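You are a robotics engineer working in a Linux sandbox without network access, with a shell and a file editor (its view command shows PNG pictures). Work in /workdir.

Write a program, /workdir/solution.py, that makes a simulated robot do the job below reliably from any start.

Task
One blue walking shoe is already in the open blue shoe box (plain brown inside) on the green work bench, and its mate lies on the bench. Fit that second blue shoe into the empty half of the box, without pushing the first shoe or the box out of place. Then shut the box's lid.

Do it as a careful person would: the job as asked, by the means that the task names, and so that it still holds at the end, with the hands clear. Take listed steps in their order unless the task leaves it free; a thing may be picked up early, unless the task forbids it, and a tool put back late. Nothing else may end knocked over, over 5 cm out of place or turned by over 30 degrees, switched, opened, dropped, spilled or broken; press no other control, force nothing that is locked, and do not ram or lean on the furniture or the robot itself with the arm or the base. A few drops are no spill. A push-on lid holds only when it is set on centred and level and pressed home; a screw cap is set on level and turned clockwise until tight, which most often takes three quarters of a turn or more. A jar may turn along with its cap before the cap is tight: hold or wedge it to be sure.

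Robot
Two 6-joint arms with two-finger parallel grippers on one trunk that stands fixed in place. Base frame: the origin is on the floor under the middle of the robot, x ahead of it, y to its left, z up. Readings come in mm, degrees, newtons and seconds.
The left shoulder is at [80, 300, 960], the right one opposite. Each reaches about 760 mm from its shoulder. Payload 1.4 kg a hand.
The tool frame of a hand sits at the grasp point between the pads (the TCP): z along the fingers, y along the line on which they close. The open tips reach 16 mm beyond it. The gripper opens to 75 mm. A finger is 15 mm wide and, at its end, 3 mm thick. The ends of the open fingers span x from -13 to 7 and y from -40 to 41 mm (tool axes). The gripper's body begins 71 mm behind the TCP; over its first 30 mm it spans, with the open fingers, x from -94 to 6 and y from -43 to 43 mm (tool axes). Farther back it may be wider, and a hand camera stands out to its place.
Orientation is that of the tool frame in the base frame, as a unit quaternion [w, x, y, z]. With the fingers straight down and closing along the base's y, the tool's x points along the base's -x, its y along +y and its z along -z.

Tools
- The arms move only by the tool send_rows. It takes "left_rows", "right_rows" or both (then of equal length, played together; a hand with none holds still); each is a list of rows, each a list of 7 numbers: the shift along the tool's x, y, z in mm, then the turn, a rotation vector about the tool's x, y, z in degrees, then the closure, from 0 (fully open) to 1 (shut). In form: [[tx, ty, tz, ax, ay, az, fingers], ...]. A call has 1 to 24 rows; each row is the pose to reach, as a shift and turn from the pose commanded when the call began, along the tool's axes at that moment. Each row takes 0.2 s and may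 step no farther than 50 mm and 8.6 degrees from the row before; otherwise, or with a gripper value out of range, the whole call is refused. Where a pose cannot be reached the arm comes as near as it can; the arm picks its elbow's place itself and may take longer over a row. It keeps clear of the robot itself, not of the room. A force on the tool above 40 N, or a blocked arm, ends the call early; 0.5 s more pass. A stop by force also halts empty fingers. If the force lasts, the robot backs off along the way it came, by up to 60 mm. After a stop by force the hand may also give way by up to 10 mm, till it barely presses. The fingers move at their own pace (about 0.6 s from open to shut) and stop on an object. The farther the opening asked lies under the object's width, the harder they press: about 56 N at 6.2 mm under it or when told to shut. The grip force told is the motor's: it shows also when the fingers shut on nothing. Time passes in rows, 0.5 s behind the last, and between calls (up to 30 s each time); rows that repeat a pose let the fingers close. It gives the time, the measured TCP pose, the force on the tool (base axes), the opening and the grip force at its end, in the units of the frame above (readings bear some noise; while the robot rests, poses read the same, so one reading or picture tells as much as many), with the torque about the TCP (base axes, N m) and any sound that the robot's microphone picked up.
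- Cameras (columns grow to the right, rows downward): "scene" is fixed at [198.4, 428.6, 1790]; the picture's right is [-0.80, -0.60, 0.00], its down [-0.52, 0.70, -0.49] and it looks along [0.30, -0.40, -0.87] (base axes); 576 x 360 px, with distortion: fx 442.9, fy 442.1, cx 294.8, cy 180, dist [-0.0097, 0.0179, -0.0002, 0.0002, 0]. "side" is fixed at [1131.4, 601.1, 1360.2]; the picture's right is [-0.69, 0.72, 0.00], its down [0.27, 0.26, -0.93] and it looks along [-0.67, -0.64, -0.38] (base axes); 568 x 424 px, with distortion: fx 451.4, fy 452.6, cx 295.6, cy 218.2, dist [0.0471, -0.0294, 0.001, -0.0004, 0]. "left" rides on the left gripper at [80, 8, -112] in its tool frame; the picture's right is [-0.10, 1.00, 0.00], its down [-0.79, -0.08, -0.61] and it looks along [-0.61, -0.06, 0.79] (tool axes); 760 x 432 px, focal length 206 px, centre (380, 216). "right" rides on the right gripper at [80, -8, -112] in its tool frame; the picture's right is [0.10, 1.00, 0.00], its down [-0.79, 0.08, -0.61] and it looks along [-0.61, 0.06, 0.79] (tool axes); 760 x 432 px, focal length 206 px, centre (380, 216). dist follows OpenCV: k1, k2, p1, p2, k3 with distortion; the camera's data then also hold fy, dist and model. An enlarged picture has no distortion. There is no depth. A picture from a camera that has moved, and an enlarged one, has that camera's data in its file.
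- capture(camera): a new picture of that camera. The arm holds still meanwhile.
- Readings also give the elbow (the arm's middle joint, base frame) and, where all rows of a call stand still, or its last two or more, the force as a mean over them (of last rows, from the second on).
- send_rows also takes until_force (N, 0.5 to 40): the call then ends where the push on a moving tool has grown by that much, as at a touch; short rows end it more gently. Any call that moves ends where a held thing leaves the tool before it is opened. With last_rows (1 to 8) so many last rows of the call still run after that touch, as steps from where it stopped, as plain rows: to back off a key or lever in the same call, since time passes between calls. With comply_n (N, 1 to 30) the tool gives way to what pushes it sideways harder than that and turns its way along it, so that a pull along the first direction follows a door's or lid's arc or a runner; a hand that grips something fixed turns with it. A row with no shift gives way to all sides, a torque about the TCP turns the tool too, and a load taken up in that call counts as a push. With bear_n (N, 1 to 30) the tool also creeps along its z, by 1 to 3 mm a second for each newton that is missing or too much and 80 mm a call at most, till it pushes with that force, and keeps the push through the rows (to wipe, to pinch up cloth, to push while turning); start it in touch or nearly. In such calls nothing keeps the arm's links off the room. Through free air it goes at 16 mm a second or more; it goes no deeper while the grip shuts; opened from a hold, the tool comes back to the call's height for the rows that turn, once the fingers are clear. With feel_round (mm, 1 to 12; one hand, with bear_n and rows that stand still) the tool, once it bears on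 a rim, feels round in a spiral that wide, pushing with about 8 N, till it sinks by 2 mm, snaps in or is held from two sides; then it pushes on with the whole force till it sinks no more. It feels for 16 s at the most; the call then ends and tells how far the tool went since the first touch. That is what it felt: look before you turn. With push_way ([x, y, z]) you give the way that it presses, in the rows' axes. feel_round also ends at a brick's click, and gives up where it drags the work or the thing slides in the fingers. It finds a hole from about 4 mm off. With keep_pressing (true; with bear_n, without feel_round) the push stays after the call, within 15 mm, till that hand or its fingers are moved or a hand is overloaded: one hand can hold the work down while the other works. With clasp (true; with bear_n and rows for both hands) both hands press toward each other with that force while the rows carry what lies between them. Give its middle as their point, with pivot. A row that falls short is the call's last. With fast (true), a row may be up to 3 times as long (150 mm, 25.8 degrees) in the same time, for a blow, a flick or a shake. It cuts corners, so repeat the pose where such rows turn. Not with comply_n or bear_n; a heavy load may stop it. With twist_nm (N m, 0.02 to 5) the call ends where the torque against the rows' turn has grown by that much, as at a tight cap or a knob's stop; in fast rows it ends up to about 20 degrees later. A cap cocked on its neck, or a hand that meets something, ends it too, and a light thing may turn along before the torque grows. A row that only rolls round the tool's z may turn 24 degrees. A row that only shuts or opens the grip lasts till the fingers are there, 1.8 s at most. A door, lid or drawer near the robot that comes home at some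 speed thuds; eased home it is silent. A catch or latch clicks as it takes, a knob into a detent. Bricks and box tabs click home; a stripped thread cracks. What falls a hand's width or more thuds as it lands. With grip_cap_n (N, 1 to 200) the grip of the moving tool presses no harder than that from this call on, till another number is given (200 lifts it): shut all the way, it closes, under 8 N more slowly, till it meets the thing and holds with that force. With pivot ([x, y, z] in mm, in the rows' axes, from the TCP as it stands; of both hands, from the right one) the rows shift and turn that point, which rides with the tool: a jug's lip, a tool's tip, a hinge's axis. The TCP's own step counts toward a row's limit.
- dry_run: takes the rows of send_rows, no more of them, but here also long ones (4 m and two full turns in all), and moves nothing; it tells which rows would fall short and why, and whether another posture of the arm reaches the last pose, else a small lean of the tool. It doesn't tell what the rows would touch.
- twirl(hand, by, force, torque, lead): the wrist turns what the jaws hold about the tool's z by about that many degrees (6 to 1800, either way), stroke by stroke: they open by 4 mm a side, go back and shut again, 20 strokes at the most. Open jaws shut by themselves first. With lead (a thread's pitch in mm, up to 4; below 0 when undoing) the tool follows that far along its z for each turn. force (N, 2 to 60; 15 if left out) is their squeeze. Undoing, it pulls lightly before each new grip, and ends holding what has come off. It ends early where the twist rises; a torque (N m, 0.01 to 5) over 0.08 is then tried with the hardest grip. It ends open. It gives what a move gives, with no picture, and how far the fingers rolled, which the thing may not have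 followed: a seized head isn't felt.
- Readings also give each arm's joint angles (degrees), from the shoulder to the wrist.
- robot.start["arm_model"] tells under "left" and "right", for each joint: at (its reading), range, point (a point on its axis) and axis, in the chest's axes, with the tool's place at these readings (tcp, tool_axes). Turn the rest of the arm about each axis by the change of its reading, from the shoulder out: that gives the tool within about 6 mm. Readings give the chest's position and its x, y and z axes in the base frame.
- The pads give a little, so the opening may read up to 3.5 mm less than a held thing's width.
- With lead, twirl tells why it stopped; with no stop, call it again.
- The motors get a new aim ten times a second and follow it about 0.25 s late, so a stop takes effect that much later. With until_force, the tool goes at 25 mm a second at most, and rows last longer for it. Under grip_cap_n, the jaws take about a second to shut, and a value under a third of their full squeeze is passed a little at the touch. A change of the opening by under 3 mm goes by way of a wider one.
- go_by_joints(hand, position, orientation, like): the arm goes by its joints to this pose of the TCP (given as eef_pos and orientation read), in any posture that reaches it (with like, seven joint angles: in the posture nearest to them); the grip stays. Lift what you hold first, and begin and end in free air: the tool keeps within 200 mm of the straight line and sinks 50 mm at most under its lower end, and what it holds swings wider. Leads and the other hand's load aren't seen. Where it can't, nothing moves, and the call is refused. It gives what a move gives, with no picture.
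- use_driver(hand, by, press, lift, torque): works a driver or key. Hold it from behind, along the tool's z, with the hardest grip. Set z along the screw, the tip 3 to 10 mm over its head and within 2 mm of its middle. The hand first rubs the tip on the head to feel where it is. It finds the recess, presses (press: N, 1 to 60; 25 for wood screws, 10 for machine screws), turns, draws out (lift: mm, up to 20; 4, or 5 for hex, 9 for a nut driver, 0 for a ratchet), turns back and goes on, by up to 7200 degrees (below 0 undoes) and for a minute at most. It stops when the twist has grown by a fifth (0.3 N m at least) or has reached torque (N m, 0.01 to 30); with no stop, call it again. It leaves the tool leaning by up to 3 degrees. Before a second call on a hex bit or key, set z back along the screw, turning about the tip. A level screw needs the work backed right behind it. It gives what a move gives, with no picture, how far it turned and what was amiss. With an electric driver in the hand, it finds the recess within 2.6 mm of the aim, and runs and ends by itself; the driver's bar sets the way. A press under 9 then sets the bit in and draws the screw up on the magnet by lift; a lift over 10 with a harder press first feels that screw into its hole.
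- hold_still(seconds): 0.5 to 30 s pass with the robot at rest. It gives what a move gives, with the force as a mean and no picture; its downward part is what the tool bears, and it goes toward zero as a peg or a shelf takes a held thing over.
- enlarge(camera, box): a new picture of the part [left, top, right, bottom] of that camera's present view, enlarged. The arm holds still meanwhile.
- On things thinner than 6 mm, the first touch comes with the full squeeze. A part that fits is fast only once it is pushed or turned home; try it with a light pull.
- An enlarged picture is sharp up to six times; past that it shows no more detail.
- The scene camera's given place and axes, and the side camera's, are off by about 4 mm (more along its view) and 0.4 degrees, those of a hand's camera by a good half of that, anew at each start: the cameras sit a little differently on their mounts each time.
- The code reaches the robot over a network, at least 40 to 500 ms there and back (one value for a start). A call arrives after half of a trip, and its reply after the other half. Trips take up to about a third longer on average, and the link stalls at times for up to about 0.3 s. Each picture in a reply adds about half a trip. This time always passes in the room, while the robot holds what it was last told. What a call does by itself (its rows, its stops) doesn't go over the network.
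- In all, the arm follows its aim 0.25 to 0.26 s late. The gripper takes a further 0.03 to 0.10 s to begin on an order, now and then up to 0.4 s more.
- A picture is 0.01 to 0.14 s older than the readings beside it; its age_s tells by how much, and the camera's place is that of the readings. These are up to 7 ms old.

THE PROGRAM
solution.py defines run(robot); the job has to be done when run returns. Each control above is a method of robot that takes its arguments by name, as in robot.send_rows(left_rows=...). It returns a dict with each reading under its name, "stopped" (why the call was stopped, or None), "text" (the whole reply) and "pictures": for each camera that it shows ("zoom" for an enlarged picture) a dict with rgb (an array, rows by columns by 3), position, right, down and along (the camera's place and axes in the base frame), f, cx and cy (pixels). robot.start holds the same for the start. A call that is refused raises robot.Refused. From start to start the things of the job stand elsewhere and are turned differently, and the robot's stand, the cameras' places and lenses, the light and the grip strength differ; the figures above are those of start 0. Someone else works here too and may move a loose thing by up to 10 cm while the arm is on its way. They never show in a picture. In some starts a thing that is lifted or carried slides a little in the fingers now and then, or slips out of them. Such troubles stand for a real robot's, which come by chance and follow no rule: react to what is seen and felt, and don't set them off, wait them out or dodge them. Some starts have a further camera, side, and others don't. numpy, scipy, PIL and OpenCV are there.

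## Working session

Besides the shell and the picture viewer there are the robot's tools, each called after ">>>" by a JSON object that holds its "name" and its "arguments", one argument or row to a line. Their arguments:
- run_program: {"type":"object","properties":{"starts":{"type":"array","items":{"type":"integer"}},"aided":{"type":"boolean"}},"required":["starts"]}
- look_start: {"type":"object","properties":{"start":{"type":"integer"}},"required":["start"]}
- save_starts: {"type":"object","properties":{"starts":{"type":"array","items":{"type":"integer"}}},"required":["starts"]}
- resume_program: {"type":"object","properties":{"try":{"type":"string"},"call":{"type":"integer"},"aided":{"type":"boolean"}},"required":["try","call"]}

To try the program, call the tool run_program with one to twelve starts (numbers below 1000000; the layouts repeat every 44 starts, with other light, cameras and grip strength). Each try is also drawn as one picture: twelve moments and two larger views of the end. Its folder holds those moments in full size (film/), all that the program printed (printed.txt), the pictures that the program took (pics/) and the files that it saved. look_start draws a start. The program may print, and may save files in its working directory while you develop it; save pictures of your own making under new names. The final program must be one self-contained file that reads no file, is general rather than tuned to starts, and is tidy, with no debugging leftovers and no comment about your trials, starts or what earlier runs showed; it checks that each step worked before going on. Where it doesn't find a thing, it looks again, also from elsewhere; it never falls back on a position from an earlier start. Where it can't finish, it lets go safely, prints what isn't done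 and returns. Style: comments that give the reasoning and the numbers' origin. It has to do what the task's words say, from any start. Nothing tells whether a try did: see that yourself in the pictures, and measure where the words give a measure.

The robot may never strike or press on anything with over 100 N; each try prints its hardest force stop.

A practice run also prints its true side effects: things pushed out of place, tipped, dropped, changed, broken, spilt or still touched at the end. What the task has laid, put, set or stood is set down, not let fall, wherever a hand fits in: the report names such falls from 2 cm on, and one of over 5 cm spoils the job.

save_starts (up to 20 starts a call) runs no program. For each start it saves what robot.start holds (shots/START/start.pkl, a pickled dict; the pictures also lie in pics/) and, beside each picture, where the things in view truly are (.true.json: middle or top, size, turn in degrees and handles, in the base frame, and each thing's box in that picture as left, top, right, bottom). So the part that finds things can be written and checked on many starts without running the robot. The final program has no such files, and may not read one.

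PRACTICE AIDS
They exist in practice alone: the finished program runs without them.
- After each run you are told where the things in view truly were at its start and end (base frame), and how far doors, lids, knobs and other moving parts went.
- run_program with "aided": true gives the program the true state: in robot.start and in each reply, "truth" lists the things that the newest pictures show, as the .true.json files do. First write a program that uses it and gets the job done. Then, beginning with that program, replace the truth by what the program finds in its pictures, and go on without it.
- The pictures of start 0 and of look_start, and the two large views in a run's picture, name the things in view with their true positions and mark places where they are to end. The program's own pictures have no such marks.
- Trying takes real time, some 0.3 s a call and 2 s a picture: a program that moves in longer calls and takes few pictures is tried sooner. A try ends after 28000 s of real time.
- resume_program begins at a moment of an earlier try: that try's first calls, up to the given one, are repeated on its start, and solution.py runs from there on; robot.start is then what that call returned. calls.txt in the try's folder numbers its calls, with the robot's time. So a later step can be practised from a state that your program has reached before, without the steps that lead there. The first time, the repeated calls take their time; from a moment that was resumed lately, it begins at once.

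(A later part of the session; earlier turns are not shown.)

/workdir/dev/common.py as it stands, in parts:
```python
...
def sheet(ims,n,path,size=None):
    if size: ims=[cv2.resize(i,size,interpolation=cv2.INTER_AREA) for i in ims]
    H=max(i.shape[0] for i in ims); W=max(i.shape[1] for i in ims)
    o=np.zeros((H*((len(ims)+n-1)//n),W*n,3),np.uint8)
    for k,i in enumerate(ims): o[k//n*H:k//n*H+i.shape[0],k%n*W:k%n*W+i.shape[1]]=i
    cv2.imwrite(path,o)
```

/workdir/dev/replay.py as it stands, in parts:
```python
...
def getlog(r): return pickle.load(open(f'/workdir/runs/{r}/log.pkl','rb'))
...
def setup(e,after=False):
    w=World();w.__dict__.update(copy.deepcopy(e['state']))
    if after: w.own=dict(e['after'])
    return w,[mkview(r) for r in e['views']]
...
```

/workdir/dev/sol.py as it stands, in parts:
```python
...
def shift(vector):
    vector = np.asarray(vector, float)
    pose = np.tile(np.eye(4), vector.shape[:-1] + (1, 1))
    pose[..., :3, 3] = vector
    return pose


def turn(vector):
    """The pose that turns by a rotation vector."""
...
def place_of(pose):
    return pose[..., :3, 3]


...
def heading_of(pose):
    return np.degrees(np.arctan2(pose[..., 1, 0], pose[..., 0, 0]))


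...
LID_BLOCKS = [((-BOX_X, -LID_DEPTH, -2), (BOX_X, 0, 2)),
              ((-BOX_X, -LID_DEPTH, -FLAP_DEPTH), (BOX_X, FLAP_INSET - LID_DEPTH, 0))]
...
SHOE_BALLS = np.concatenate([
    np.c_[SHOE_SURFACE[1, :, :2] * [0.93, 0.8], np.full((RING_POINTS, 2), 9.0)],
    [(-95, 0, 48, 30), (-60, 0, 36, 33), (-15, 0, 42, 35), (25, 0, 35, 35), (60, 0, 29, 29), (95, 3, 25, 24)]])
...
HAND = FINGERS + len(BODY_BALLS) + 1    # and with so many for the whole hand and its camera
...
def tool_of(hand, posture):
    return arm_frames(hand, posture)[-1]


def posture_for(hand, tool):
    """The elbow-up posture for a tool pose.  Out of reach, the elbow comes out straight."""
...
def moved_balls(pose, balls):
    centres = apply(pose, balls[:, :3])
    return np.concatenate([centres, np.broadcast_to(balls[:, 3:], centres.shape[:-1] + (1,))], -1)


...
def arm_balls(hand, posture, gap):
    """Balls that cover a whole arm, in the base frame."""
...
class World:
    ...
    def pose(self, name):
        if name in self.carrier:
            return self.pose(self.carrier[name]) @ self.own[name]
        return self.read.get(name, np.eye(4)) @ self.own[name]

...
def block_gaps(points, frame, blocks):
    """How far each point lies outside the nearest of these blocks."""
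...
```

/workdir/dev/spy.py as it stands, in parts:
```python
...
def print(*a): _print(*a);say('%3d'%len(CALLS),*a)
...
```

```bash
cd /workdir/dev; cat src/e_plan.py src/f_robot.py
```

```text
# ---------------------------------------------------------------------------------------------
# Room to move
# ---------------------------------------------------------------------------------------------

FREE_RADIUS = 740.0     # the bench's front, which the robot is stood up to, is free of tall things
LOW_THINGS = 36.0       # brushes and cloths lie about; only fingers and the shoe go lower than they
ROOMY = 25.0            # clearance on long moves: the arm strays by up to 2 cm from its path
WAY_STEP = 14.0         # ways are checked at steps of this much travel


def block_gaps(points, frame, blocks):
    """How far each point lies outside the nearest of these blocks."""
    local = frame[:3, :3].T @ (points.reshape(-1, 3) - place_of(frame)).T
    gaps = np.full(local.shape[1], np.inf)
    for low, high in np.array(blocks)[..., None]:
        outside = np.maximum(low - local, local - high)
        gaps = np.minimum(gaps, np.sqrt((np.maximum(outside, 0) ** 2).sum(0)) + np.minimum(outside.max(0), 0))
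    return gaps.reshape(points.shape[:-1])


class Room:
    """What an arm has to keep clear of."""

    def __init__(self, blocks, outline, balls=None):
        self.blocks, self.balls = blocks, balls
        # Furniture stands behind the work, so all within the hull of robot and work is free of it.
        ring = apply(about(Z, np.arange(0, 360, 20)), [FREE_RADIUS * X])[:, 0]
        self.fence = ConvexHull(np.concatenate([ring, outline])[:, :2]).equations

    def around(self, balls):
        """How far each ball is from touching anything but the bench."""
        centres = balls[..., :3].reshape(-1, 3)
        gap = ROOMY - (centres[:, :2] @ self.fence[:, :2].T + self.fence[:, 2]).max(1)
        for frame, blocks in self.blocks:
            gap = np.minimum(gap, block_gaps(centres, frame, blocks))
        if self.balls is not None:
            others = self.balls[:, :3]
            squares = (centres ** 2).sum(1)[:, None] + (others ** 2).sum(1) - 2 * centres @ others.T
            gap = np.minimum(gap, (np.sqrt(np.abs(squares)) - self.balls[:, 3]).min(1))
        return gap.reshape(balls.shape[:-1]) - balls[..., 3]

    def for_arm(self, hand, posture, gap):
        balls = arm_balls(hand, posture, gap)
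        above = balls[..., 2] - balls[..., 3] - BENCH_Z
        above[..., FINGERS:] -= LOW_THINGS - 10
        # Folded up, the hand and its camera come near the arm's own foot and upper arm.
        foot = moved_balls(shift(np.broadcast_to(arm_base(hand), np.shape(posture)[:-1] + (3,))), FOOT_BALLS)
        near, far = np.concatenate([foot, balls[..., -3:, :]], -2)[..., None, :], balls[..., None, FINGERS:HAND, :]
        folded = (length(near[..., :3] - far[..., :3]) - near[..., 3] - far[..., 3]).min((-1, -2))
        return np.minimum(np.minimum(self.around(balls), above).min(-1), folded)

    def for_shoe(self, shoe):
        balls = moved_balls(shoe, SHOE_BALLS)
        return np.minimum(self.around(balls), balls[..., 0] - balls[..., 3] - SHOULDERS_FRONT).min(-1)


def height_of(shoe):
    """Of the shoe's lowest point over the bench."""
    return apply(shoe, RIGHT_SHOE.points[::2])[..., 2].min(-1) - BENCH_Z


def shortfall(value, wanted, least):
    """A cost: nothing from `wanted` up, 1 at `least`, and out of the question below that."""
    return np.where(value < least, np.inf, (np.maximum(wanted - value, 0) / (wanted - least)) ** 2)


def pose_cost(room, hand, tools, gap, wanted=ROOMY, least=4.0):
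    """How hard it is for the arm to stand at these tool poses."""
    postures = posture_for(hand, tools)
    cost = shortfall(slack_of(postures), 16, 2)
    reached = np.isfinite(cost)
    if reached.any():
        cost[reached] += 2 * shortfall(room.for_arm(hand, postures[reached], gap), wanted, least)
    return cost


def joint_steps(first, last, step):
    return np.linspace(first, last, int(travel(first, last) / step) + 2)


def find_way(clearance, first, last, random):
    """The postures of a short way that keeps clear, or None: trees of ways grow from both ends till they meet."""
    ends = np.array([first, last])
    at_ends = clearance(ends)
    low, high = np.maximum(ends.min(0) - 50, LOWEST + 3), np.minimum(ends.max(0) + 50, HIGHEST - 3)

    def blocked(steps):
        # An end may lie close to something; the way then has to draw away from it.
        near_end = (at_ends - 1.5 + 0.08 * travel(steps[:, None], ends)).min(1)
        return clearance(steps) < np.minimum(margin, near_end)

    def grow(tree, target):
        way = tree[travel(np.array([way[-1] for way in tree]), target).argmin()]
        steps = joint_steps(way[-1], target, WAY_STEP)
        free = np.argmax(np.r_[blocked(steps), True])
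        tree.append(np.concatenate([way, steps[1:free if free == len(steps) else free * 3 // 4]]))
        return tree[-1][-1]

    def straightened(way):
        for _ in range(250):
            start, end = np.sort(random.integers(-3, len(way) + 3, 2).clip(0, len(way) - 1))
            piece = way[start:end + 1]
            piece = np.where(random.random(6) < 0.6, np.linspace(piece[0], piece[-1], len(piece)), piece)
            if not blocked(piece).any():
                way[start:end + 1] = piece
        return way

    for margin in (1.4 * ROOMY, 0.9 * ROOMY, 0.4 * ROOMY):
        if not blocked(joint_steps(first, last, WAY_STEP)).any():
            return ends
        trees = [[ends[:1]], [ends[1:]]]
        for count in range(700):
            one, other = trees[count % 2], trees[1 - count % 2]
            # Every other target lies close to the tree, so that it finds its way out of a tight corner.
            target = random.uniform(low, high)
            if count % 4 > 1:
                target = (one[random.integers(len(one))][-1] + random.normal(0, 60, 6) / MM_PER_DEGREE).clip(low, high)
            reached = grow(one, target)
            if np.allclose(grow(other, reached), reached):
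                return straightened(np.concatenate([trees[0][-1], trees[1][-1][::-1]]))
    return None


# ---------------------------------------------------------------------------------------------
# Ways to hold the shoe and to bring it into the box
# ---------------------------------------------------------------------------------------------

PINCH_GAP = 38.0        # open so far, the inner finger goes down the middle of the 46 mm opening
RELEASE_GAP = 24.0
PINCH_HEIGHT = 46.0     # 20 mm under the collar's edge, so that the shoe may slide and still be held
WALL_OUT = 29.0         # there the wall stands so far from the shoe's middle
ABOVE_PINCH = 60.0      # from here the fingertips clear the collar by 12 mm
WALL_LEAN = 7.0         # the collar's wall leans in by this much where the pads meet it


def wall_pinch(wall, facing, slope, x, lean):
    """The tool, in the shoe's frame, with the collar's left (1) or right (-1) wall between its pads.

    The hand's camera is toward the heel (facing 0) or the toe (180), and the hand slopes that way.
    It leans over the opening by `lean`.
    """
    return shift([x, WALL_OUT * wall - 1, PINCH_HEIGHT]) @ about(X, lean * wall) @ about(Z, facing) @ about(Y, 180 - slope)


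# A hand that leans more than the wall reaches farther; the shoe rocks into line as the pads close.
PINCH_KINDS = np.concatenate([
    grid((1, -1), (0,), (-15, 0, 15, 25, 35, 45, 52), (-52, -72), (WALL_LEAN, 22)),
    grid((1, -1), (180,), (-15, 0, 15, 25, 35, 43), (-58, -38), (WALL_LEAN, 22))])
PINCHES = np.array([wall_pinch(*kind) for kind in PINCH_KINDS])
HOLDS = inverse([wall_pinch(*kind[:4], WALL_LEAN) for kind in PINCH_KINDS])     # the shoe in the tool's frame
PINCH_DRAWBACK = 0.6 * (PINCH_KINDS[:, 4] > WALL_LEAN) + 0.4 * (PINCH_KINDS[:, 2] < 0)


def above(shoe, pinch):
    """Where the tool waits before it comes down over the collar."""
    return shoe @ shift(ABOVE_PINCH * Z) @ pinch


def pinch_cost(room, hand, shoe, pinches):
    """For each pinch, how hard it is to take the shoe up, or to set it down, at this pose."""
    shoe = shoe[..., None, :, :]
    return np.maximum(pose_cost(room, hand, shoe @ pinches, PINCH_GAP),
                      pose_cost(room, hand, above(shoe, pinches), PINCH_GAP))


def outward_axis(hand, tool):
    """Turned about this level axis through its TCP, the tool reaches farther: the wrist nears the shoulder."""
    axis = np.cross(place_of(tool) - arm_base(hand), Z)
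    return axis / length(axis)[..., None]


# Ways down into the box: the shoe's roll, then its place along the box and its lean at the bottom,
# and the same over the rim.  Higher up the arm reaches less far, so it may have to lean more there.
DESCENTS = np.array([row for row in grid((0, 9, 18), (-10, 0, 10), (0, 5), (-24, -12, 0, 12, 24), (0, 8, 16, 26))
                     if row[4] >= row[2]])
DESCENT_DRAWBACK = (np.abs(DESCENTS) / [22, 100, 25, 250, 60]).sum(1)
DESCENT_STEPS = 9
OVER_RIM = 24.0


def descent(room, hand, hold, goal):
    """The cost and the tool poses of the best way down to `goal`, for a shoe at `hold` in the tool."""
    floor = goal[2, 3] - BENCH_Z
    top = BOX_H + OVER_RIM if floor > 0 else ABOVE_PINCH
    level = goal @ inverse(hold)
    outward = outward_axis(hand, level)
    sideways = goal[:3, 0] * np.sign(goal[:3, 0] @ outward)
    roll, low_place, low_lean, high_place, high_lean = DESCENTS.T[:, :, None, None]
    part = np.linspace(1, 0, DESCENT_STEPS)[:, None]
    tools = shift((low_place + part * (high_place - low_place)) * goal[:3, 0]) @ level
    tools = turned_in_place(tools, roll * sideways + (low_lean + part * (high_lean - low_lean)) * outward)
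    postures = posture_for(hand, tools[:, -1])
    usable = slack_of(postures) > 0
    if not usable.any():
        return np.inf, None
    tools = tools[usable]
    tools = shift((floor + part * (top - floor) - height_of(tools @ hold)[..., None]) * Z) @ tools
    postures = posture_for(hand, tools)
    cost = DESCENT_DRAWBACK[usable] + 1.5 * shortfall(slack_of(postures).min(1), 14, 0)
    best = np.argsort(cost)[:90]
    if not np.isfinite(cost[best[0]]):
        return np.inf, None
    cost[best] += 3 * shortfall(room.for_shoe(tools[best] @ hold).min(1), 11, 0)
    best = best[np.argsort(cost[best])[:20]]
    cost[best] += 3 * shortfall(room.for_arm(hand, postures[best], RELEASE_GAP).min(1), 18, 0)
    index = best[np.argmin(cost[best])]
    return cost[index], tools[index]


def best_descent(room, hand, hold, goals):
    return min((descent(room, hand, hold, goal) for goal in goals), key=lambda found: found[0])


Route = namedtuple("Route", "cost hand pinch stop")     # `stop` is a pose on the bench, or None for the box
EXTRA_STEP = 1.5        # the cost of setting the shoe down once more, or of raising the lid first


def best_route(room, shoe, goals, spots):
    """The first leg of the cheapest way into the box, with up to two stops at `spots` on the bench."""
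    def pinch_costs(poses):
        return np.concatenate([pinch_cost(room, hand, poses, PINCHES) + PINCH_DRAWBACK for hand in SIDE], -1)

    take = pinch_costs(shoe)
    if not np.isfinite(take).any():
        return Route(np.inf, None, None, None)
    # Pinches come in pairs that differ only in their lean, and so end in the same hold.
    finish = np.repeat([best_descent(room, hand, hold, goals)[0] for hand in SIDE for hold in HOLDS[::2]], 2)
    onward = finish
    if (take + finish).min() > take.min() + EXTRA_STEP + finish.min() and len(spots):
        there = np.concatenate([pinch_costs(part) for part in np.array_split(spots, len(spots) // 50 + 1)])
        there += length(place_of(spots) - place_of(shoe))[:, None] / 1500
        for _ in range(2):
            by_stop = there + EXTRA_STEP + (there + onward).min(1, keepdims=True)
            onward = np.minimum(finish, by_stop.min(0))
    best = np.argmin(take + onward)
    stop = spots[by_stop[:, best].argmin()] if onward[best] < finish[best] else None
    return Route(take[best] + onward[best], list(SIDE)[best // len(PINCHES)], best % len(PINCHES), stop)


# ---------------------------------------------------------------------------------------------
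# Ways to swing the lid.  The box is so light that a hand holding the lid would drag it about, so
# the shut fingers only push on the lid's outer face, where it is free to slide and to give way.
# ---------------------------------------------------------------------------------------------

# Where the fingertip goes, as x and the distance from the hinge: some 25 mm inside the lid's edges.
PUSH_POINTS = np.concatenate([grid((-131, 131), (75, 100, 130, 160, 187)), grid((-70, 0, 70), (187,))])
# The hand's bearing against the line from its shoulder, its angle from straight up, and its roll.
PUSH_KIND_STEPS = (15, 12, 30)
PUSH_KINDS = grid(range(-5, 6), range(5, 16), range(-4, 5)) * PUSH_KIND_STEPS
PUSH_TURNS = about(Z, PUSH_KINDS[:, 0]) @ about(Y, PUSH_KINDS[:, 1]) @ about(Z, PUSH_KINDS[:, 2])
FINGERTIP = np.array([-3.0, 0.0, 13.0])
STAND_OFF = 35.0        # the fingers begin and end so far from the lid
PUSH_STEP = 8.0         # degrees of the lid from one planned pose to the next
SOLID_LID = [((-BOX_X, -LID_DEPTH, -FLAP_DEPTH), (BOX_X, 0, 2))]    # too thick to pass between a finger's balls


def laid_on_lid(room, hand, tools, lid, height):
    """Moves tools, with their tips in the lid's plane, out till the fingers lie on it, and `height` more.

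    Gives them with their costs.  Fingers that point away from the face meet the lid at its edge; if they
    do so steeply, it slides off them.
    """
    balls = moved_balls(inverse(lid) @ tools, hand_balls(hand, 0.0))
    x, y, z, radius = np.moveaxis(balls[:, :FINGERS], -1, 0)
    lift = np.where((np.abs(x) < BOX_X + radius / 2) & (y > -LID_DEPTH - radius / 2), radius + 2 - z, 0).max(1)
    body = block_gaps(balls[:, FINGERS:, :3] + lift[:, None, None] * Z, np.eye(4), SOLID_LID) - balls[:, FINGERS:, 3]
    tools = shift(np.outer(lift + height, lid[:3, 2])) @ tools
    return tools, (pose_cost(room, hand, tools, 0.0, least=8.0) + shortfall(-lift, -10, -32)
                   + shortfall(body.min(1), 18, 4))


def lid_push(room, hand, box, first, last):
    """The cost and the tool poses of the best push from one angle of the lid to another."""
    lids = lid_frame(box, np.linspace(first, last, int(abs(first - last) / PUSH_STEP) + 2))
    lids = np.concatenate([lids[:1], lids, lids[-1:]])
    heights = np.r_[STAND_OFF, np.zeros(len(lids) - 2), STAND_OFF]
    # From one pose to the next the hand may turn to a neighbouring kind.
    apart = length((PUSH_KINDS[:, None] - PUSH_KINDS) / PUSH_KIND_STEPS)
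    turning = np.where(apart < 1.5, 0.4 * apart ** 2, np.inf)
    best = np.inf, None
    for x, radius in PUSH_POINTS:
        total, steps = np.zeros(len(PUSH_TURNS)), []
        for lid, height in zip(lids, heights):
            tip = place_of(lid @ shift([x, -radius, height]))
            bearing = np.degrees(np.arctan2(*(tip - arm_base(hand))[1::-1]))
            tools = shift(tip) @ about(Z, bearing) @ PUSH_TURNS @ shift(-FINGERTIP)
            steps.append((tools, (total + turning).argmin(1)))
            total = (total + turning).min(1)
            alive = np.isfinite(total)
            if not alive.any():
                break
            tools[alive], costs = laid_on_lid(room, hand, tools[alive], lid, height)
            total[alive] += costs
        # Near the hinge a push takes more force, and an error of place makes more of an angle.
        cost, kind, way = total.min() / len(lids) + (50 / radius) ** 2, total.argmin(), []
        if cost < best[0]:
            for tools, came_from in steps[::-1]:
                way.insert(0, tools[kind])
                kind = came_from[kind]
            best = cost, np.array(way)
    return best


# ---------------------------------------------------------------------------------------------
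# Moving and looking
# ---------------------------------------------------------------------------------------------

BRISK, STEADY, GENTLE = 36.0, 22.0, 9.0     # mm a row; a degree of turn counts as 5.5 mm
MOST_ROWS = 24
MOST_LEAD = 10.0                            # degrees; friction and the shoe's weight make half of that
SMALL_TURNS = grid(*[np.arange(-12, 13, 2)] * 3)


def nearest_posture(hand, tool):
    """The posture for a tool pose.  Where a limit is in the way, the tool keeps its place and turns a little."""
    postures = posture_for(hand, turned_in_place(tool, SMALL_TURNS))
    best = np.argmin(length(SMALL_TURNS) - 10 * np.minimum(slack_of(postures), 0))
    return postures[best].clip(LOWEST, HIGHEST)


class Arms:
    """Moves the arms.  Their joints are soft, so each aim is kept as far ahead of the reading as it last was."""

    def __init__(self, robot, world):
        self.robot, self.world = robot, world
        self.note(robot.start)
        self.aims, self.gaps = dict(world.postures), dict(world.gaps)

    def note(self, reply):
        for hand in SIDE:
            tool = shift(reply[f"{hand}_eef_pos"])
            tool[:3, :3] = Rotation.from_quat(np.roll(reply[f"{hand}_orientation"], -1)).as_matrix()
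            self.world.read[hand], self.world.postures[hand] = tool, posture_for(hand, tool)
            self.world.gaps[hand] = reply[f"{hand}_finger_gap"]

    def rest(self, seconds=0.5):
        self.note(self.robot.hold_still(seconds=seconds))

    def lead(self, hand):
        return self.aims[hand] - self.world.postures[hand]

    def rows(self, hand, aims):
        steps = inverse(tool_of(hand, self.aims[hand])) @ tool_of(hand, aims)
        closure = np.full(len(aims), np.clip(1 - self.gaps[hand] / FULL_GAP, 0, 1))
        return {f"{hand}_rows": np.c_[place_of(steps), turn_of(steps), closure].tolist()}

    def send(self, hand, aims):
        """Sends a row for each of these postures."""
        for part in np.array_split(aims, -(-len(aims) // MOST_ROWS)):
            reply = self.robot.send_rows(**self.rows(hand, part))
            self.note(reply)
            self.aims[hand] = part[-1]
            if reply["stopped"] or np.abs(self.lead(hand)).max() > MOST_LEAD:
                self.aims[hand] = self.world.postures[hand]
                raise Trouble(f"the {hand} arm did not get there ({reply['stopped'] or 'it fell short'})")

    def follow(self, hand, postures, pace):
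        """Goes through these postures, straight in the joints, at an even pace of the tool."""
        corners = np.array([self.world.postures[hand], *postures]) + self.lead(hand)
        fine = np.concatenate([joint_steps(a, b, 4) for a, b in zip(corners, corners[1:])])
        tools = tool_of(hand, fine)
        steps = inverse(tools[:-1]) @ tools[1:]
        along = np.r_[0, np.cumsum(np.maximum(length(place_of(steps)), 5.5 * length(turn_of(steps))))]
        marks = np.linspace(0, along[-1], int(along[-1] / pace) + 2)[1:]
        self.send(hand, np.stack([np.interp(marks, along, joint) for joint in fine.T], 1))

    def slide(self, hand, tool, pace=GENTLE):
        """Goes straight till the tool reads this pose."""
        self.follow(hand, [nearest_posture(hand, step) for step in between(self.world.read[hand], tool, 5)[1:]], pace)

    def settle(self, hand, tool, tolerance):
        """Goes to a pose close by, and again where friction or a load has kept the arm off it."""
        posture = nearest_posture(hand, tool)
        for _ in range(4):
            off = inverse(tool_of(hand, posture)) @ self.world.read[hand]
            if length(place_of(off)) < tolerance and length(turn_of(off)) < tolerance / 2:
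                return
            self.follow(hand, [posture], GENTLE)

    def grip(self, hand, gap):
        self.gaps[hand] = gap
        self.send(hand, np.tile(self.aims[hand], (5, 1)))


class Eyes:
    """Takes pictures and turns them into views."""

    def __init__(self, robot, world):
        self.robot, self.world = robot, world
        pictures = robot.start["pictures"]
        self.fixed = [camera for camera in ("scene", "side") if camera in pictures]
        world.read.update({camera: shift(pictures[camera]["position"]) for camera in self.fixed})
        self.casts = {camera: colour_cast(picture) for camera, picture in pictures.items()}
        self.at_start = {camera: self.view(camera, picture) for camera, picture in pictures.items()}

    def view(self, camera, picture):
        return View(camera, picture, self.casts[camera], self.world.read[camera])

    def whole(self, cameras):
        return [self.view(camera, self.robot.capture(camera=camera)["pictures"][camera]) for camera in cameras]

    def close_ups(self, *names):
        """An enlarged view of these things together from each fixed camera that has them in sight."""
        points = np.concatenate([apply(self.world.pose(name), MESHES[name].points) for name in names])
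        views = []
        for camera in self.fixed:
            whole = self.at_start[camera]
            pixels = whole.project(points)
            low, high = np.maximum(pixels.min(0) - 12, 0), np.minimum(pixels.max(0) + 12, whole.size)
            if (high - low > 30).all():
                reply = self.robot.enlarge(camera=camera, box=[int(side) for side in (*low, *high)])
                views.append(self.view(camera, reply["pictures"]["zoom"]))
        return views
```

```bash
cd /workdir/dev; cat src/g_job.py; cat spy.py; cat build.sh
```

```text
# ---------------------------------------------------------------------------------------------
# The job
# ---------------------------------------------------------------------------------------------

BLOCKS = {"box": WALL_BLOCKS, "lid": LID_BLOCKS, "first": SHOE_BLOCKS, "shoe": SHOE_BLOCKS}
# Postures of the left arm; the right one's are their mirror images.
PARKED = np.array([55.0, -12, 102, 65, 0, 0])       # beside the trunk, out of the cameras' way
LOOKOUTS = np.array([[0.0, -5, 60, 85, 0, 0], [-35, 0, 52, 85, 0, 0]])      # higher than an upright lid
SURE = 0.42             # evidence along an outline: a thing in place gives over 0.5, a missing one under 0.3
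WALL_GAP = (0.8, 15.0)  # the opening reads about 7 mm on the curved collar, 2 on its very edge and 0 on nothing
HIGHEST_HOLD = 60.0     # of the TCP over the sole: higher up, the pads have little of the wall left
ROUNDS = 9


def mirrored(hand, posture):
    return posture * np.where([1, 0, 0, 0, 1, 1], SIDE[hand], 1)


class Job:
    def __init__(self, robot):
        self.world = World()
        self.arms = Arms(robot, self.world)
        self.eyes = Eyes(robot, self.world)
        self.troubles = (Trouble, robot.Refused)
        self.taken_from = None
        self.to_do = ["the second shoe is not in the box", "the lid is not shut"]

    # --- Going about

    @property
    def holder(self):
        return self.world.carrier.get("shoe")

    def hold(self):
        """The held shoe in the frame of the tool as it is read."""
        return self.world.own[self.holder] @ self.world.own["shoe"]

    def as_read(self, hand, tool):
        """What the tool has to read for it to be truly at this pose."""
        return tool @ inverse(self.world.own[hand])

    def room(self, hand=None, but=()):
        things = self.world.things(("shoe",) if self.holder else ())
        blocks = [(pose, BLOCKS[name]) for name, (_, pose) in things.items() if name not in but]
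        outline = np.concatenate([np.zeros((1, 3))] + [apply(pose, mesh.points) for mesh, pose in things.values()])
        return Room([(np.eye(4), TRUNK_BLOCKS)] + blocks, outline, self.world.arm(OTHER[hand]) if hand else None)

    def go(self, hand, posture):
        """Takes the arm to a posture.  A held shoe may slip at any time, so it stays over the bench if it can."""
        world, room = self.world, self.room(hand)

        def arm_alone(postures):
            return room.for_arm(hand, postures, world.gaps[hand])

        def with_shoe(postures):
            shoes = tool_of(hand, postures) @ self.hold()
            return np.minimum.reduce([arm_alone(postures), room.for_shoe(shoes), height_of(shoes) - LOW_THINGS + 10])

        def over_bench(postures):
            middles = place_of(tool_of(hand, postures) @ self.hold() @ shift(SHOE_MIDDLE))
            return np.minimum(with_shoe(postures), read_map(world.inside, middles) - ROOMY)

        for clearance in (over_bench, with_shoe) if self.holder == hand else (arm_alone,):
            way = find_way(clearance, world.postures[hand], posture, world.random)
            if way is not None:
                self.arms.follow(hand, way, STEADY if self.holder == hand else BRISK)
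                return
        raise Trouble("there is no free way for the arm")

    def park(self):
        """Takes both hands out of the way, first the one that has less far to go."""
        away = {hand: travel(self.world.postures[hand], mirrored(hand, PARKED)) for hand in SIDE}
        for hand in sorted(SIDE, key=away.get):
            if away[hand] > 60:
                self.go(hand, mirrored(hand, PARKED))

    # --- Looking

    def look(self, *groups, hand=None):
        """Fits all to close-ups of these groups of things, and to what the hand sees."""
        self.arms.rest()
        views = [view for group in groups for view in self.eyes.close_ups(*group)]
        return self.world.fit(views + self.eyes.whole([hand] if hand else []))

    def outlooks(self):
        """Views for a search: from the fixed cameras, then from each hand raised over the bench."""
        yield None, self.eyes.whole(self.eyes.fixed)
        for lookout, hand in itertools.product(LOOKOUTS, ("right", "left")):
            self.park()
            self.go(hand, mirrored(hand, lookout))
            self.arms.rest()
            yield hand, self.eyes.whole([hand])

    def search(self, name, find):
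        for hand, views in self.outlooks():
            if find(views) and agreement(self.look([name], hand=hand), [name]) > SURE:
                return
        self.world.own.pop(name, None)
        raise Trouble(f"the {name} is nowhere to be seen")

    def survey(self):
        """Makes sure where box and shoe are: someone may have moved either."""
        self.park()
        found = self.look(*[[name] for name in ("box", "shoe") if name in self.world.own])
        for name, find in (("box", self.world.find_box), ("shoe", self.world.find_shoe)):
            if agreement(found, [name]) < SURE:
                self.search(name, find)

    # --- The shoe

    def goals(self):
        """The middle of the room beside the first shoe, with the toe to either end."""
        first_side = self.world.own["first"][1, 3] - SHOE_SURFACE[..., 1].max()
        middle = (first_side + CARD_THICKNESS - BOX_Y) / 2
        return self.world.pose("box") @ shift([0, middle, CARD_THICKNESS]) @ about(Z, [0, 180])

    def shoe_is_in(self):
        shoe = inverse(self.world.pose("box")) @ self.world.pose("shoe")
        x, y, z = apply(shoe, RIGHT_SHOE.points).T
        return np.abs(x).max() < BOX_X + 5 and -BOX_Y - 5 < y.min() and y.mean() < 0 and z.max() < BOX_H

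    def spots(self):
        """Poses on bare bench at which the shoe may be set down."""
        spots = on_bench(*grid(np.arange(280, 720, 25), np.arange(-500, 501, 30), np.arange(0, 360, 20)).T)
        # Toe and heel may jut out over what is not seen, such as the bench's edge.
        spots = spots[read_map(self.world.bare, apply(spots, SHOE_SURFACE[1] * [0.85, 1, 1])).min(1) > 0.5]
        room = self.room(but=["shoe"])
        return spots[np.minimum(room.for_shoe(spots), room.for_shoe(shift(ABOVE_PINCH * Z) @ spots)) > ROOMY]

    def plan(self):
        """The best route, and whether the lid has to be raised out of its way first."""
        self.world.map_bench(self.eyes.whole(["scene"])[0])

        def route():
            return best_route(self.room(but=["shoe"]), self.world.pose("shoe"), self.goals(), self.spots())

        angle, as_it_is = self.world.lid_angle, route()
        if as_it_is.cost > EXTRA_STEP + 1 and angle > LID_UPRIGHT + 20:
            self.world.lid_angle = LID_UPRIGHT
            raised = route()
            self.world.lid_angle = angle
            if raised.cost + EXTRA_STEP < as_it_is.cost:
                return raised, True
        if not np.isfinite(as_it_is.cost):
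            raise Trouble("no hand can bring the shoe into the box from where it lies")
        return as_it_is, False

    def take(self, hand, pinch):
        """Pinches the shoe's collar and lifts it."""
        world, arms = self.world, self.arms

        def waiting():
            return self.as_read(hand, above(world.pose("shoe"), PINCHES[pinch]))

        arms.grip(hand, PINCH_GAP)
        world.own[hand] = np.eye(4)
        self.go(hand, nearest_posture(hand, waiting() @ shift(-40 * Z)))
        for _ in range(2):
            if agreement(self.look(["shoe"], hand=hand), ["shoe"]) < SURE:
                raise Trouble("the shoe is no longer where it was")
            arms.settle(hand, waiting(), 3)
        self.taken_from = world.pose("shoe")
        tool, over = self.as_read(hand, self.taken_from @ PINCHES[pinch]), waiting()
        arms.slide(hand, tool)
        arms.settle(hand, tool, 3)
        arms.grip(hand, 0)
        if not WALL_GAP[0] < world.gaps[hand] < WALL_GAP[1]:
            arms.grip(hand, PINCH_GAP)
            arms.slide(hand, over)
            raise Trouble("the fingers missed the collar")
        world.carrier["shoe"], world.own["shoe"] = hand, HOLDS[pinch]
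        arms.slide(hand, over)
        arms.settle(hand, over, 8)
        self.check_hold(["shoe"])
        if inverse(world.own["shoe"])[2, 3] > HIGHEST_HOLD:
            raise Trouble("the shoe has slid to the fingers' ends")

    def check_hold(self, *groups):
        """Sees how the shoe sits in the fingers: it turns as it is taken up, and it may slide."""
        found = self.look(*groups, hand=self.holder)
        if self.world.gaps[self.holder] < WALL_GAP[0]:
            raise Trouble("the shoe slipped out of the fingers")
        return found

    def way_down(self, goals):
        cost, tools = best_descent(self.room(), self.holder, self.hold(), goals)
        if not np.isfinite(cost):
            raise Trouble("as it is held, the shoe cannot be set down there")
        return tools

    def note_release(self):
        shoe = self.world.pose("shoe")
        del self.world.carrier["shoe"]
        self.world.own["shoe"] = on_bench(*place_of(shoe)[:2], heading_of(shoe))

    def let_go(self, tools):
        """Ends a way down with the shoe's weight off the arm, opens, and goes back up."""
        hand, arms = self.holder, self.arms
        arms.settle(hand, tools[-2], 3)
        arms.slide(hand, tools[-1], GENTLE / 2)
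        # The arm is aimed high by its sag under the shoe, and would spring up by that much on opening.
        arms.send(hand, np.linspace(arms.aims[hand], nearest_posture(hand, tools[-1]), 5)[1:])
        self.note_release()
        arms.grip(hand, RELEASE_GAP)
        over = shift(ABOVE_PINCH * Z) @ self.world.read[hand]
        arms.slide(hand, over)
        arms.settle(hand, over, 6)

    def put_on_bench(self, spot):
        tools = self.way_down([spot])
        postures = posture_for(self.holder, tools)
        self.go(self.holder, postures[0])
        self.arms.follow(self.holder, postures[:-1], GENTLE)
        self.let_go(tools)

    def put_in_box(self):
        hand = self.holder
        self.go(hand, posture_for(hand, self.way_down(self.goals())[0]))
        for first, last in ((0, 1), (1, 5), (5, DESCENT_STEPS - 1)):
            if agreement(self.check_hold(["box", "shoe"]), ["box"]) < SURE:
                raise Trouble("the box is no longer where it was")
            tools = self.way_down(self.goals())
            self.arms.follow(hand, posture_for(hand, tools[first:last]), GENTLE)
            self.arms.settle(hand, tools[last - 1], 3)
        self.let_go(tools)
        self.world.own["shoe"] = shift(CARD_THICKNESS * Z) @ self.world.own["shoe"]

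    def box_the_shoe(self):
        """One round of work on the shoe.  Tells whether it is seen to lie in the box."""
        self.survey()
        if self.shoe_is_in():
            return True
        route, lid_first = self.plan()
        if lid_first:
            self.push_lid(LID_UPRIGHT)
            return False
        self.take(route.hand, route.pinch)
        if route.stop is None:
            self.put_in_box()
        else:
            self.put_on_bench(route.stop)
        return False

    # --- The lid

    def push_lid(self, angle):
        world, arms = self.world, self.arms
        room, box = self.room(but=["lid"]), world.pose("box")
        pushes = {hand: lid_push(room, hand, box, world.lid_angle, angle) for hand in SIDE}
        hand = min(SIDE, key=lambda hand: pushes[hand][0])
        if pushes[hand][1] is None:
            raise Trouble("the lid is out of reach")
        way = inverse(box) @ pushes[hand][1]
        arms.grip(hand, 0)
        self.go(hand, nearest_posture(hand, box @ way[0] @ shift(-45 * Z)))
        if agreement(self.look(["box", "lid"], hand=hand), ["box", "lid"]) < SURE:
            raise Trouble("the box is no longer where it was")
        tools = self.as_read(hand, world.pose("box") @ way)
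        arms.slide(hand, tools[0])
        arms.settle(hand, tools[0], 4)
        arms.follow(hand, [nearest_posture(hand, tool) for tool in tools[1:]], GENTLE)
        expected = angle if angle > LID_TIPPED else 0
        world.lid_angle = expected
        arms.rest(1)
        world.find_lid(self.eyes.whole(self.eyes.fixed), expected)
        self.park()
        self.look(["box", "lid"])

    def shut_the_lid(self):
        """One round of work on the lid.  Tells whether it is seen to be shut."""
        self.push_lid(LID_TIPPED)
        return self.world.lid_angle < 3

    # --- The whole

    def free_hands(self):
        """After a setback: a shoe that is still held goes back to where it was taken from."""
        if self.holder and self.world.gaps[self.holder] < WALL_GAP[0]:
            self.note_release()
        elif self.holder:
            self.put_on_bench(self.taken_from)

    def persist(self, step):
        for _ in range(ROUNDS):
            try:
                if step():
                    return
            except self.troubles as trouble:
                print(f"Looking again, as {trouble}.")
                self.free_hands()
        raise Trouble("it did not work in several tries")

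    def run(self):
        views = [self.eyes.at_start[camera] for camera in self.eyes.fixed]
        for name, find in (("box", self.world.find_box), ("shoe", self.world.find_shoe)):
            if agreement(find(views), [name]) < SURE:
                self.world.own.pop(name, None)
                break
        for step in (self.box_the_shoe, self.shut_the_lid):
            self.persist(step)
            self.to_do.pop(0)


def run(robot):
    job = Job(robot)
    try:
        job.run()
        print("Done: both shoes are in the box, and its lid is shut.")
    except job.troubles as trouble:
        print(f"Not done, as {trouble}: {' and '.join(job.to_do)}.")


# ---- dev only ----
import pickle, time, copy
np.set_printoptions(suppress=True, precision=1, linewidth=200)
DBG=open('dbg.txt','w')
_print=print
def say(*a): _print(*a,file=DBG,flush=True)
def print(*a): _print(*a);say('%3d'%len(CALLS),*a)
LOG=[];CALLS=[];TRUTH={}
class Spy:
    def __init__(s,r):
        s.r=r;s.start=r.start;s.Refused=r.Refused;s.t(r.start)
        if NOSIDE: s.start=dict(r.start);s.start['pictures']={k:v for k,v in r.start['pictures'].items() if k!='side'}
    def t(s,o):
        if o.get('truth'): TRUTH.setdefault('all',[]).append(o['truth'])
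    def __getattr__(s,n):
        def f(**k):
            o=getattr(s.r,n)(**k);s.t(o)
            CALLS.append((n,k,{a:b for a,b in o.items() if a not in('pictures',)}))
            if 'heard' in o['text']: say('#',len(CALLS),[l for l in o['text'].split('\n') if 'heard' in l])
            return o
        return f
_vi=View.__init__
def vi(s,camera,picture,cast,carrier):
    _vi(s,camera,picture,cast,carrier);p=dict(picture);p['rgb']=cv2.imencode('.png',np.ascontiguousarray(p['rgb']))[1];s.raw=(camera,p,cast,carrier)
View.__init__=vi
def truths():
    box=None;sh={};lid=None
    for th in TRUTH.get('all',[])[-4:]:
        for t in th:
            if t['name']=='blue shoe box' and 'centre' in t: box=t
            if t['name'].endswith('box lid'): lid=t['now']
        s=[t for t in th if t['name']=='walking shoe']
        if len(s)>=len(sh): sh=s
    return box,lid,sh
def report(w,tag,found=None):
    box,lid,sh=truths();o='%3d %s'%(len(CALLS),tag)
    if box:
        B=on_bench(*box['centre'][:2],box['yaw']);E=inverse(B)@w.pose('box');o+=' box%s lid%+.0f'%(np.r_[(w.pose('box')-B)[:2,3],heading_of(E)],w.lid_angle-(lid or 0))
        if 'shoe' in w.own and sh:
            S=inverse(w.pose('box'))@w.pose('shoe');c=apply(S,[[0,0,39]])[0]
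            t=min(sh,key=lambda t:length(apply(inverse(B),[t['centre']])[0]-c));tc=apply(inverse(B),[t['centre']])[0]
            o+=' shoe%s'%np.r_[c-tc,(heading_of(S)-t['yaw']+box['yaw']+180)%360-180,tilt_of(S)-t['tilt']]
    if found: o+=' '+' '.join('%s.%s=%.2f/%d'%(c[:2],n[:2],p.mean(),len(p)) for (c,n),p in found.items() if n in('box','shoe'))
    say(o)
_fit=World.fit
def fit(w,views):
    st=copy.deepcopy({k:getattr(w,k) for k in('own','read','postures','gaps','carrier')});f=_fit(w,views)
    if not(LOG and LOG[-1]['ids']==[id(v) for v in views] and LOG[-1]['call']==len(CALLS)):
        LOG.append(dict(call=len(CALLS),ids=[id(v) for v in views],state=st,views=[v.raw for v in views],truth=truths()))
    LOG[-1]['after']=dict(w.own)
    return f
World.fit=fit
_look=Job.look
def look(s,*a,**k):
    f=_look(s,*a,**k);report(s.world,'look',f);return f
Job.look=look
_send=Arms.send
def send(s,hand,aims):
    try:_send(s,hand,aims)
    finally: CALLS[-1][2].update(aim=s.aims[hand],hand=hand,q=s.world.postures[hand],held=s.world.carrier.get('shoe'),shoe=s.world.own.get('shoe'))
Arms.send=send
_br=best_route
def best_route(*a):
    r=_br(*a);say('route %.1f'%r.cost,r.hand,r.hand and PINCH_KINDS[r.pinch].astype(int),None if r.stop is None else (r.stop[:2,3],round(heading_of(r.stop))),len(a[3]));return r
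_run=run
def run(robot):
    t=time.process_time()
    try:_run(Spy(robot))
    finally:
        pickle.dump((LOG,CALLS),open('log.pkl','wb'));say('cpu %.0f calls %d'%(time.process_time()-t,len(CALLS)))
# sh build.sh [spy|noside]: writes dev/sol.py and ../solution.py (with the logging wrapper if asked)
cd /workdir/dev; cat src/[a-z]_*.py > sol.py; cp sol.py ../solution.py
if [ "$1" = spy ]; then echo "NOSIDE=False" >> ../solution.py; cat spy.py >> ../solution.py; fi
if [ "$1" = noside ]; then echo "NOSIDE=True" >> ../solution.py; cat spy.py >> ../solution.py; fi
```

```bash
cd /workdir/dev; export OMP_NUM_THREADS=1 OPENBLAS_NUM_THREADS=1; cat calls.py tr.py replay.py; cat ../runs/010_start19/dbg.txt; cat ../runs/010_start19/printed.txt; ls ../runs/010_start19 ../runs/010_start19/film
```

```text
from sol import *
import pickle,sys
np.set_printoptions(suppress=True,precision=1,linewidth=200)
L,C=pickle.load(open(f'../runs/{sys.argv[1]}/log.pkl','rb'))
for i in range(int(sys.argv[2]),min(int(sys.argv[3]),len(C))+1):
    n,k,o=C[i-1]
    if n=='send_rows' and 'hand' in o:
        h=o['hand'];print(i,h[0],len(k[h+'_rows']),'q',o['q'].round().astype(int),'lead',o['aim']-o['q'],'p',np.array(o[h+'_eef_pos']).round().astype(int),'F',np.array(o[h+'_contact_force']).round().astype(int),o[h+'_finger_gap'],(o['stopped'] or '')[:60])
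        if len(sys.argv)>4: print([l for l in o['text'].split('\n') if not l.startswith(('left_','right_','chest','time'))])
from replay import *
L,C=getlog(sys.argv[1]);last=None
for i,(n,k,c) in enumerate(C,1):
    if not int(sys.argv[2])<=i<=int(sys.argv[3]): continue
    o=' '.join('%s%s'%(t['name'][-3:],[round(x) for x in (*t['centre'],t['yaw'],t['tilt'])] if 'now' not in t else t['now']) for t in sorted(c.get('truth',[]),key=lambda t:t['name']) if ('walking' in t['name'] or 'blue' in t['name']) and 'centre' in t)
    if o!=last and n=='send_rows': print(i,o.replace(', ',','));last=o
from sol import *
from common import sheet
import pickle,sys,copy,glob
np.set_printoptions(suppress=True,precision=1,linewidth=200)
def getlog(r): return pickle.load(open(f'/workdir/runs/{r}/log.pkl','rb'))
def mkview(raw):
    c,p,cast,car=raw;p=dict(p);p['rgb']=cv2.imdecode(p['rgb'],1);v=View(c,p,cast,car);v.rgb=p['rgb'];return v
def setup(e,after=False):
    w=World();w.__dict__.update(copy.deepcopy(e['state']))
    if after: w.own=dict(e['after'])
    return w,[mkview(r) for r in e['views']]
def draw(w,vs):
    ims={id(v):np.ascontiguousarray(v.rgb[...,::-1]) for v in vs}
    for v,n,pl,_,_ in w.edges(vs):
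        for p in v.project(apply(w.pose(n),pl)): cv2.circle(ims[id(v)],tuple(np.rint(p).astype(int).tolist()),1,dict(box=(0,255,255),lid=(255,0,255),first=(0,255,0),shoe=(0,0,255))[n],-1)
    return list(ims.values())
if __name__=='__main__':
    L,C=getlog(sys.argv[1]);ims=[]
    for c in sys.argv[2:]:
        e=[e for e in L if e['call']==int(c)][-1];ims+=draw(*setup(e,True))
    sheet(ims,min(3,len(ims)),'/tmp/v.png',(576,345) if len(ims)>2 else None)
  7 look sc.bo=0.78/94 sc.sh=0.84/179 si.bo=0.63/52 si.sh=0.72/203
route inf None None None 342
route 1.2 right [ -1   0  25 -52   7] None 348
 14 look box[-0.9  4.1 -0.5] lid+0 shoe[ 0.2  1.6  0.  -0.1  0. ] sc.bo=0.81/89 sc.sh=0.92/75 si.bo=0.61/257 si.sh=0.72/87 ri.bo=0.83/10 ri.sh=0.71/168
 25 look sc.bo=0.88/158 sc.sh=0.90/87 si.bo=0.64/285 si.sh=0.78/139
 30 look sc.bo=0.87/111 sc.sh=0.83/192 si.bo=0.60/56 si.sh=0.75/267
route 1.8 right [ -1   0  25 -52   7] None 691
 37 look box[ 0.9  3.4 -0. ] lid+0 shoe[0.9 0.4 0.  0.3 0. ] sc.bo=0.87/112 sc.sh=0.84/190 si.bo=0.73/54 si.sh=0.71/71 ri.bo=0.68/45 ri.sh=0.77/137
 44 look box[1.5 1.2 0.5] lid+0 shoe[ 2.7 -0.9  0.   0.1  0. ] sc.bo=0.88/112 sc.sh=0.83/176 si.bo=0.68/51 si.sh=0.75/53 ri.bo=0.65/46 ri.sh=0.81/162
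 54 look box[ 2.1 -0.   0.5] lid+0 shoe[ 4.  -0.1  3.9 -0.9  1.4] sc.bo=0.88/114 sc.sh=0.78/143 si.bo=0.61/37 si.sh=0.70/69 ri.bo=0.66/34 ri.sh=0.75/133
 60 look box[-50.   78.   -0.2] lid+47 shoe[-51.6  75.1  -0.6  -1.    5. ] sc.bo=0.46/145 sc.sh=0.48/25 si.bo=0.04/314 si.sh=0.44/104 ri.bo=0.23/64 ri.sh=0.59/117
 60 Looking again, as the box is no longer where it was.
 60 Not done, as as it is held, the shoe cannot be set down there: the second shoe is not in the box and the lid is not shut.
cpu 55 calls 60
Looking again, as the box is no longer where it was.
Not done, as as it is held, the shoe cannot be set down there: the second shoe is not in the box and the lid is not shut.
../runs/010_start19:
calls.txt
dbg.txt
film
film.png
log.pkl
pics
printed.txt
solution.py

../runs/010_start19/film:
00_0s.png
01_33s.png
02_45s.png
03_53s.png
04_58s.png
05_58s.png
06_68s.png
07_73s.png
08_78s.png
09_84s.png
10_96s.png
11_101s.png
```

```bash
cd /workdir/dev; export OMP_NUM_THREADS=1 OPENBLAS_NUM_THREADS=1; python calls.py 010_start19 48 62 t; python tr.py 010_start19 48 62
```

```text
48 r 5 q [ -7  37  90  45 -26  61] lead [-0.2  0.8  0.2 -0.7  0.3  0.3] p [ 473 -393  831] F [0 1 2] 7.4 
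["right joints allow a turn about the tool's z of: [50.0, -190.0]"]
49 r 7 q [ -7  35  84  55 -25  61] lead [-0.  -1.4 -1.2  0.3 -0.3  0.6] p [ 468 -389  868] F [ 4  1 -5] 7.4 
["right joints allow a turn about the tool's z of: [50.0, -190.0]"]
50 r 3 q [ -7  33  83  57 -25  61] lead [-0.1 -1.4 -1.3 -0.1 -0.8  0.5] p [ 473 -389  889] F [-2  0 -4] 7.4 
["right joints allow a turn about the tool's z of: [50.0, -190.0]"]
56 r 15 q [ 24  44  52  47 -22   7] lead [-0.4 -0.8 -1.9 -2.1 -0.   0.4] p [ 593 -127  974] F [-5 -1 -5] 6.6 
["right joints allow a turn about the tool's z of: [110.0, -130.0]"]
48 box[649,-139,833,-176,0] lid100.8 hoe[515,-428,824,-74,8] hoe[650,-192,823,-176,0]
49 box[649,-139,833,-176,0] lid100.8 hoe[510,-424,857,-74,6] hoe[650,-192,823,-176,0]
50 box[649,-139,833,-176,0] lid100.8 hoe[514,-425,880,-74,8] hoe[650,-192,823,-176,0]
55 box[649,-139,833,-176,0] lid100.8 hoe[495,-306,1176,-16,25] hoe[650,-192,823,-176,0]
56 box[705,-211,833,-178,0] lid50.0 hoe[633,-92,959,10,5] hoe[707,-267,823,179,0]
```

```bash
cd /workdir/dev; export OMP_NUM_THREADS=1 OPENBLAS_NUM_THREADS=1; sed -n 50,62p ../runs/010_start19/calls.txt | cut -c1-200; cat > /tmp/w19.py <<'E'
from replay import *
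L,C=getlog('010_start19')
e=[e for e in L if e['call']==54][-1]
w,vs=setup(e,True)
print('box',place_of(w.pose('box')),heading_of(w.pose('box')),w.lid_angle)
hold=w.own['right']@w.own['shoe']
things=w.things(('shoe',))
aim=C[49][2]['aim'];lead=aim-C[49][2]['q']
for i in (55,56):
    n,k,o=C[i-1]
    rows=np.array(k['right_rows'])
    T=tool_of('right',aim)@shift(rows[:,:3])@turn(rows[:,3:6])
    qs=posture_for('right',T)
    for q in qs:
        q=q-lead
        b=arm_balls('right',q,7);s=moved_balls(tool_of('right',q)@hold,SHOE_BALLS)
        gl=block_gaps(b[:,:3],w.pose('lid'),LID_BLOCKS)-b[:,3]
        gs=block_gaps(s[:,:3],w.pose('lid'),LID_BLOCKS)-s[:,3]
        print(i,q.round(),place_of(tool_of('right',q)).round(),'arm-lid %.0f (%d) shoe-lid %.0f'%(gl.min(),gl.argmin()-HAND,gs.min()))
    aim=qs[-1]
    print(o['text'])
E
PYTHONPATH=. python /tmp/w19.py; python -c "
from common import sheet
import cv2
sheet([cv2.imread('../runs/010_start19/film/'+f) for f in ('09_84s.png','10_96s.png','11_101s.png')],1,'/tmp/v.png',None)"
```

```text
50 88.6 s send_rows
51 89.7 s hold_still
52 89.7 s enlarge
53 89.8 s enlarge
54 90.0 s capture
55 95.9 s send_rows
56 99.5 s send_rows
57 100.5 s hold_still
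58 100.6 s enlarge
59 100.7 s enlarge
60 100.8 s captureTraceback (most recent call last):
  File "/tmp/w19.py", line 1, in <module>
    from replay import *
  File "/workdir/dev/replay.py", line 1, in <module>
    from sol import *
  File "/workdir/dev/sol.py", line 11, in <module>
    import cv2
ModuleNotFoundError: No module named 'cv2'
```

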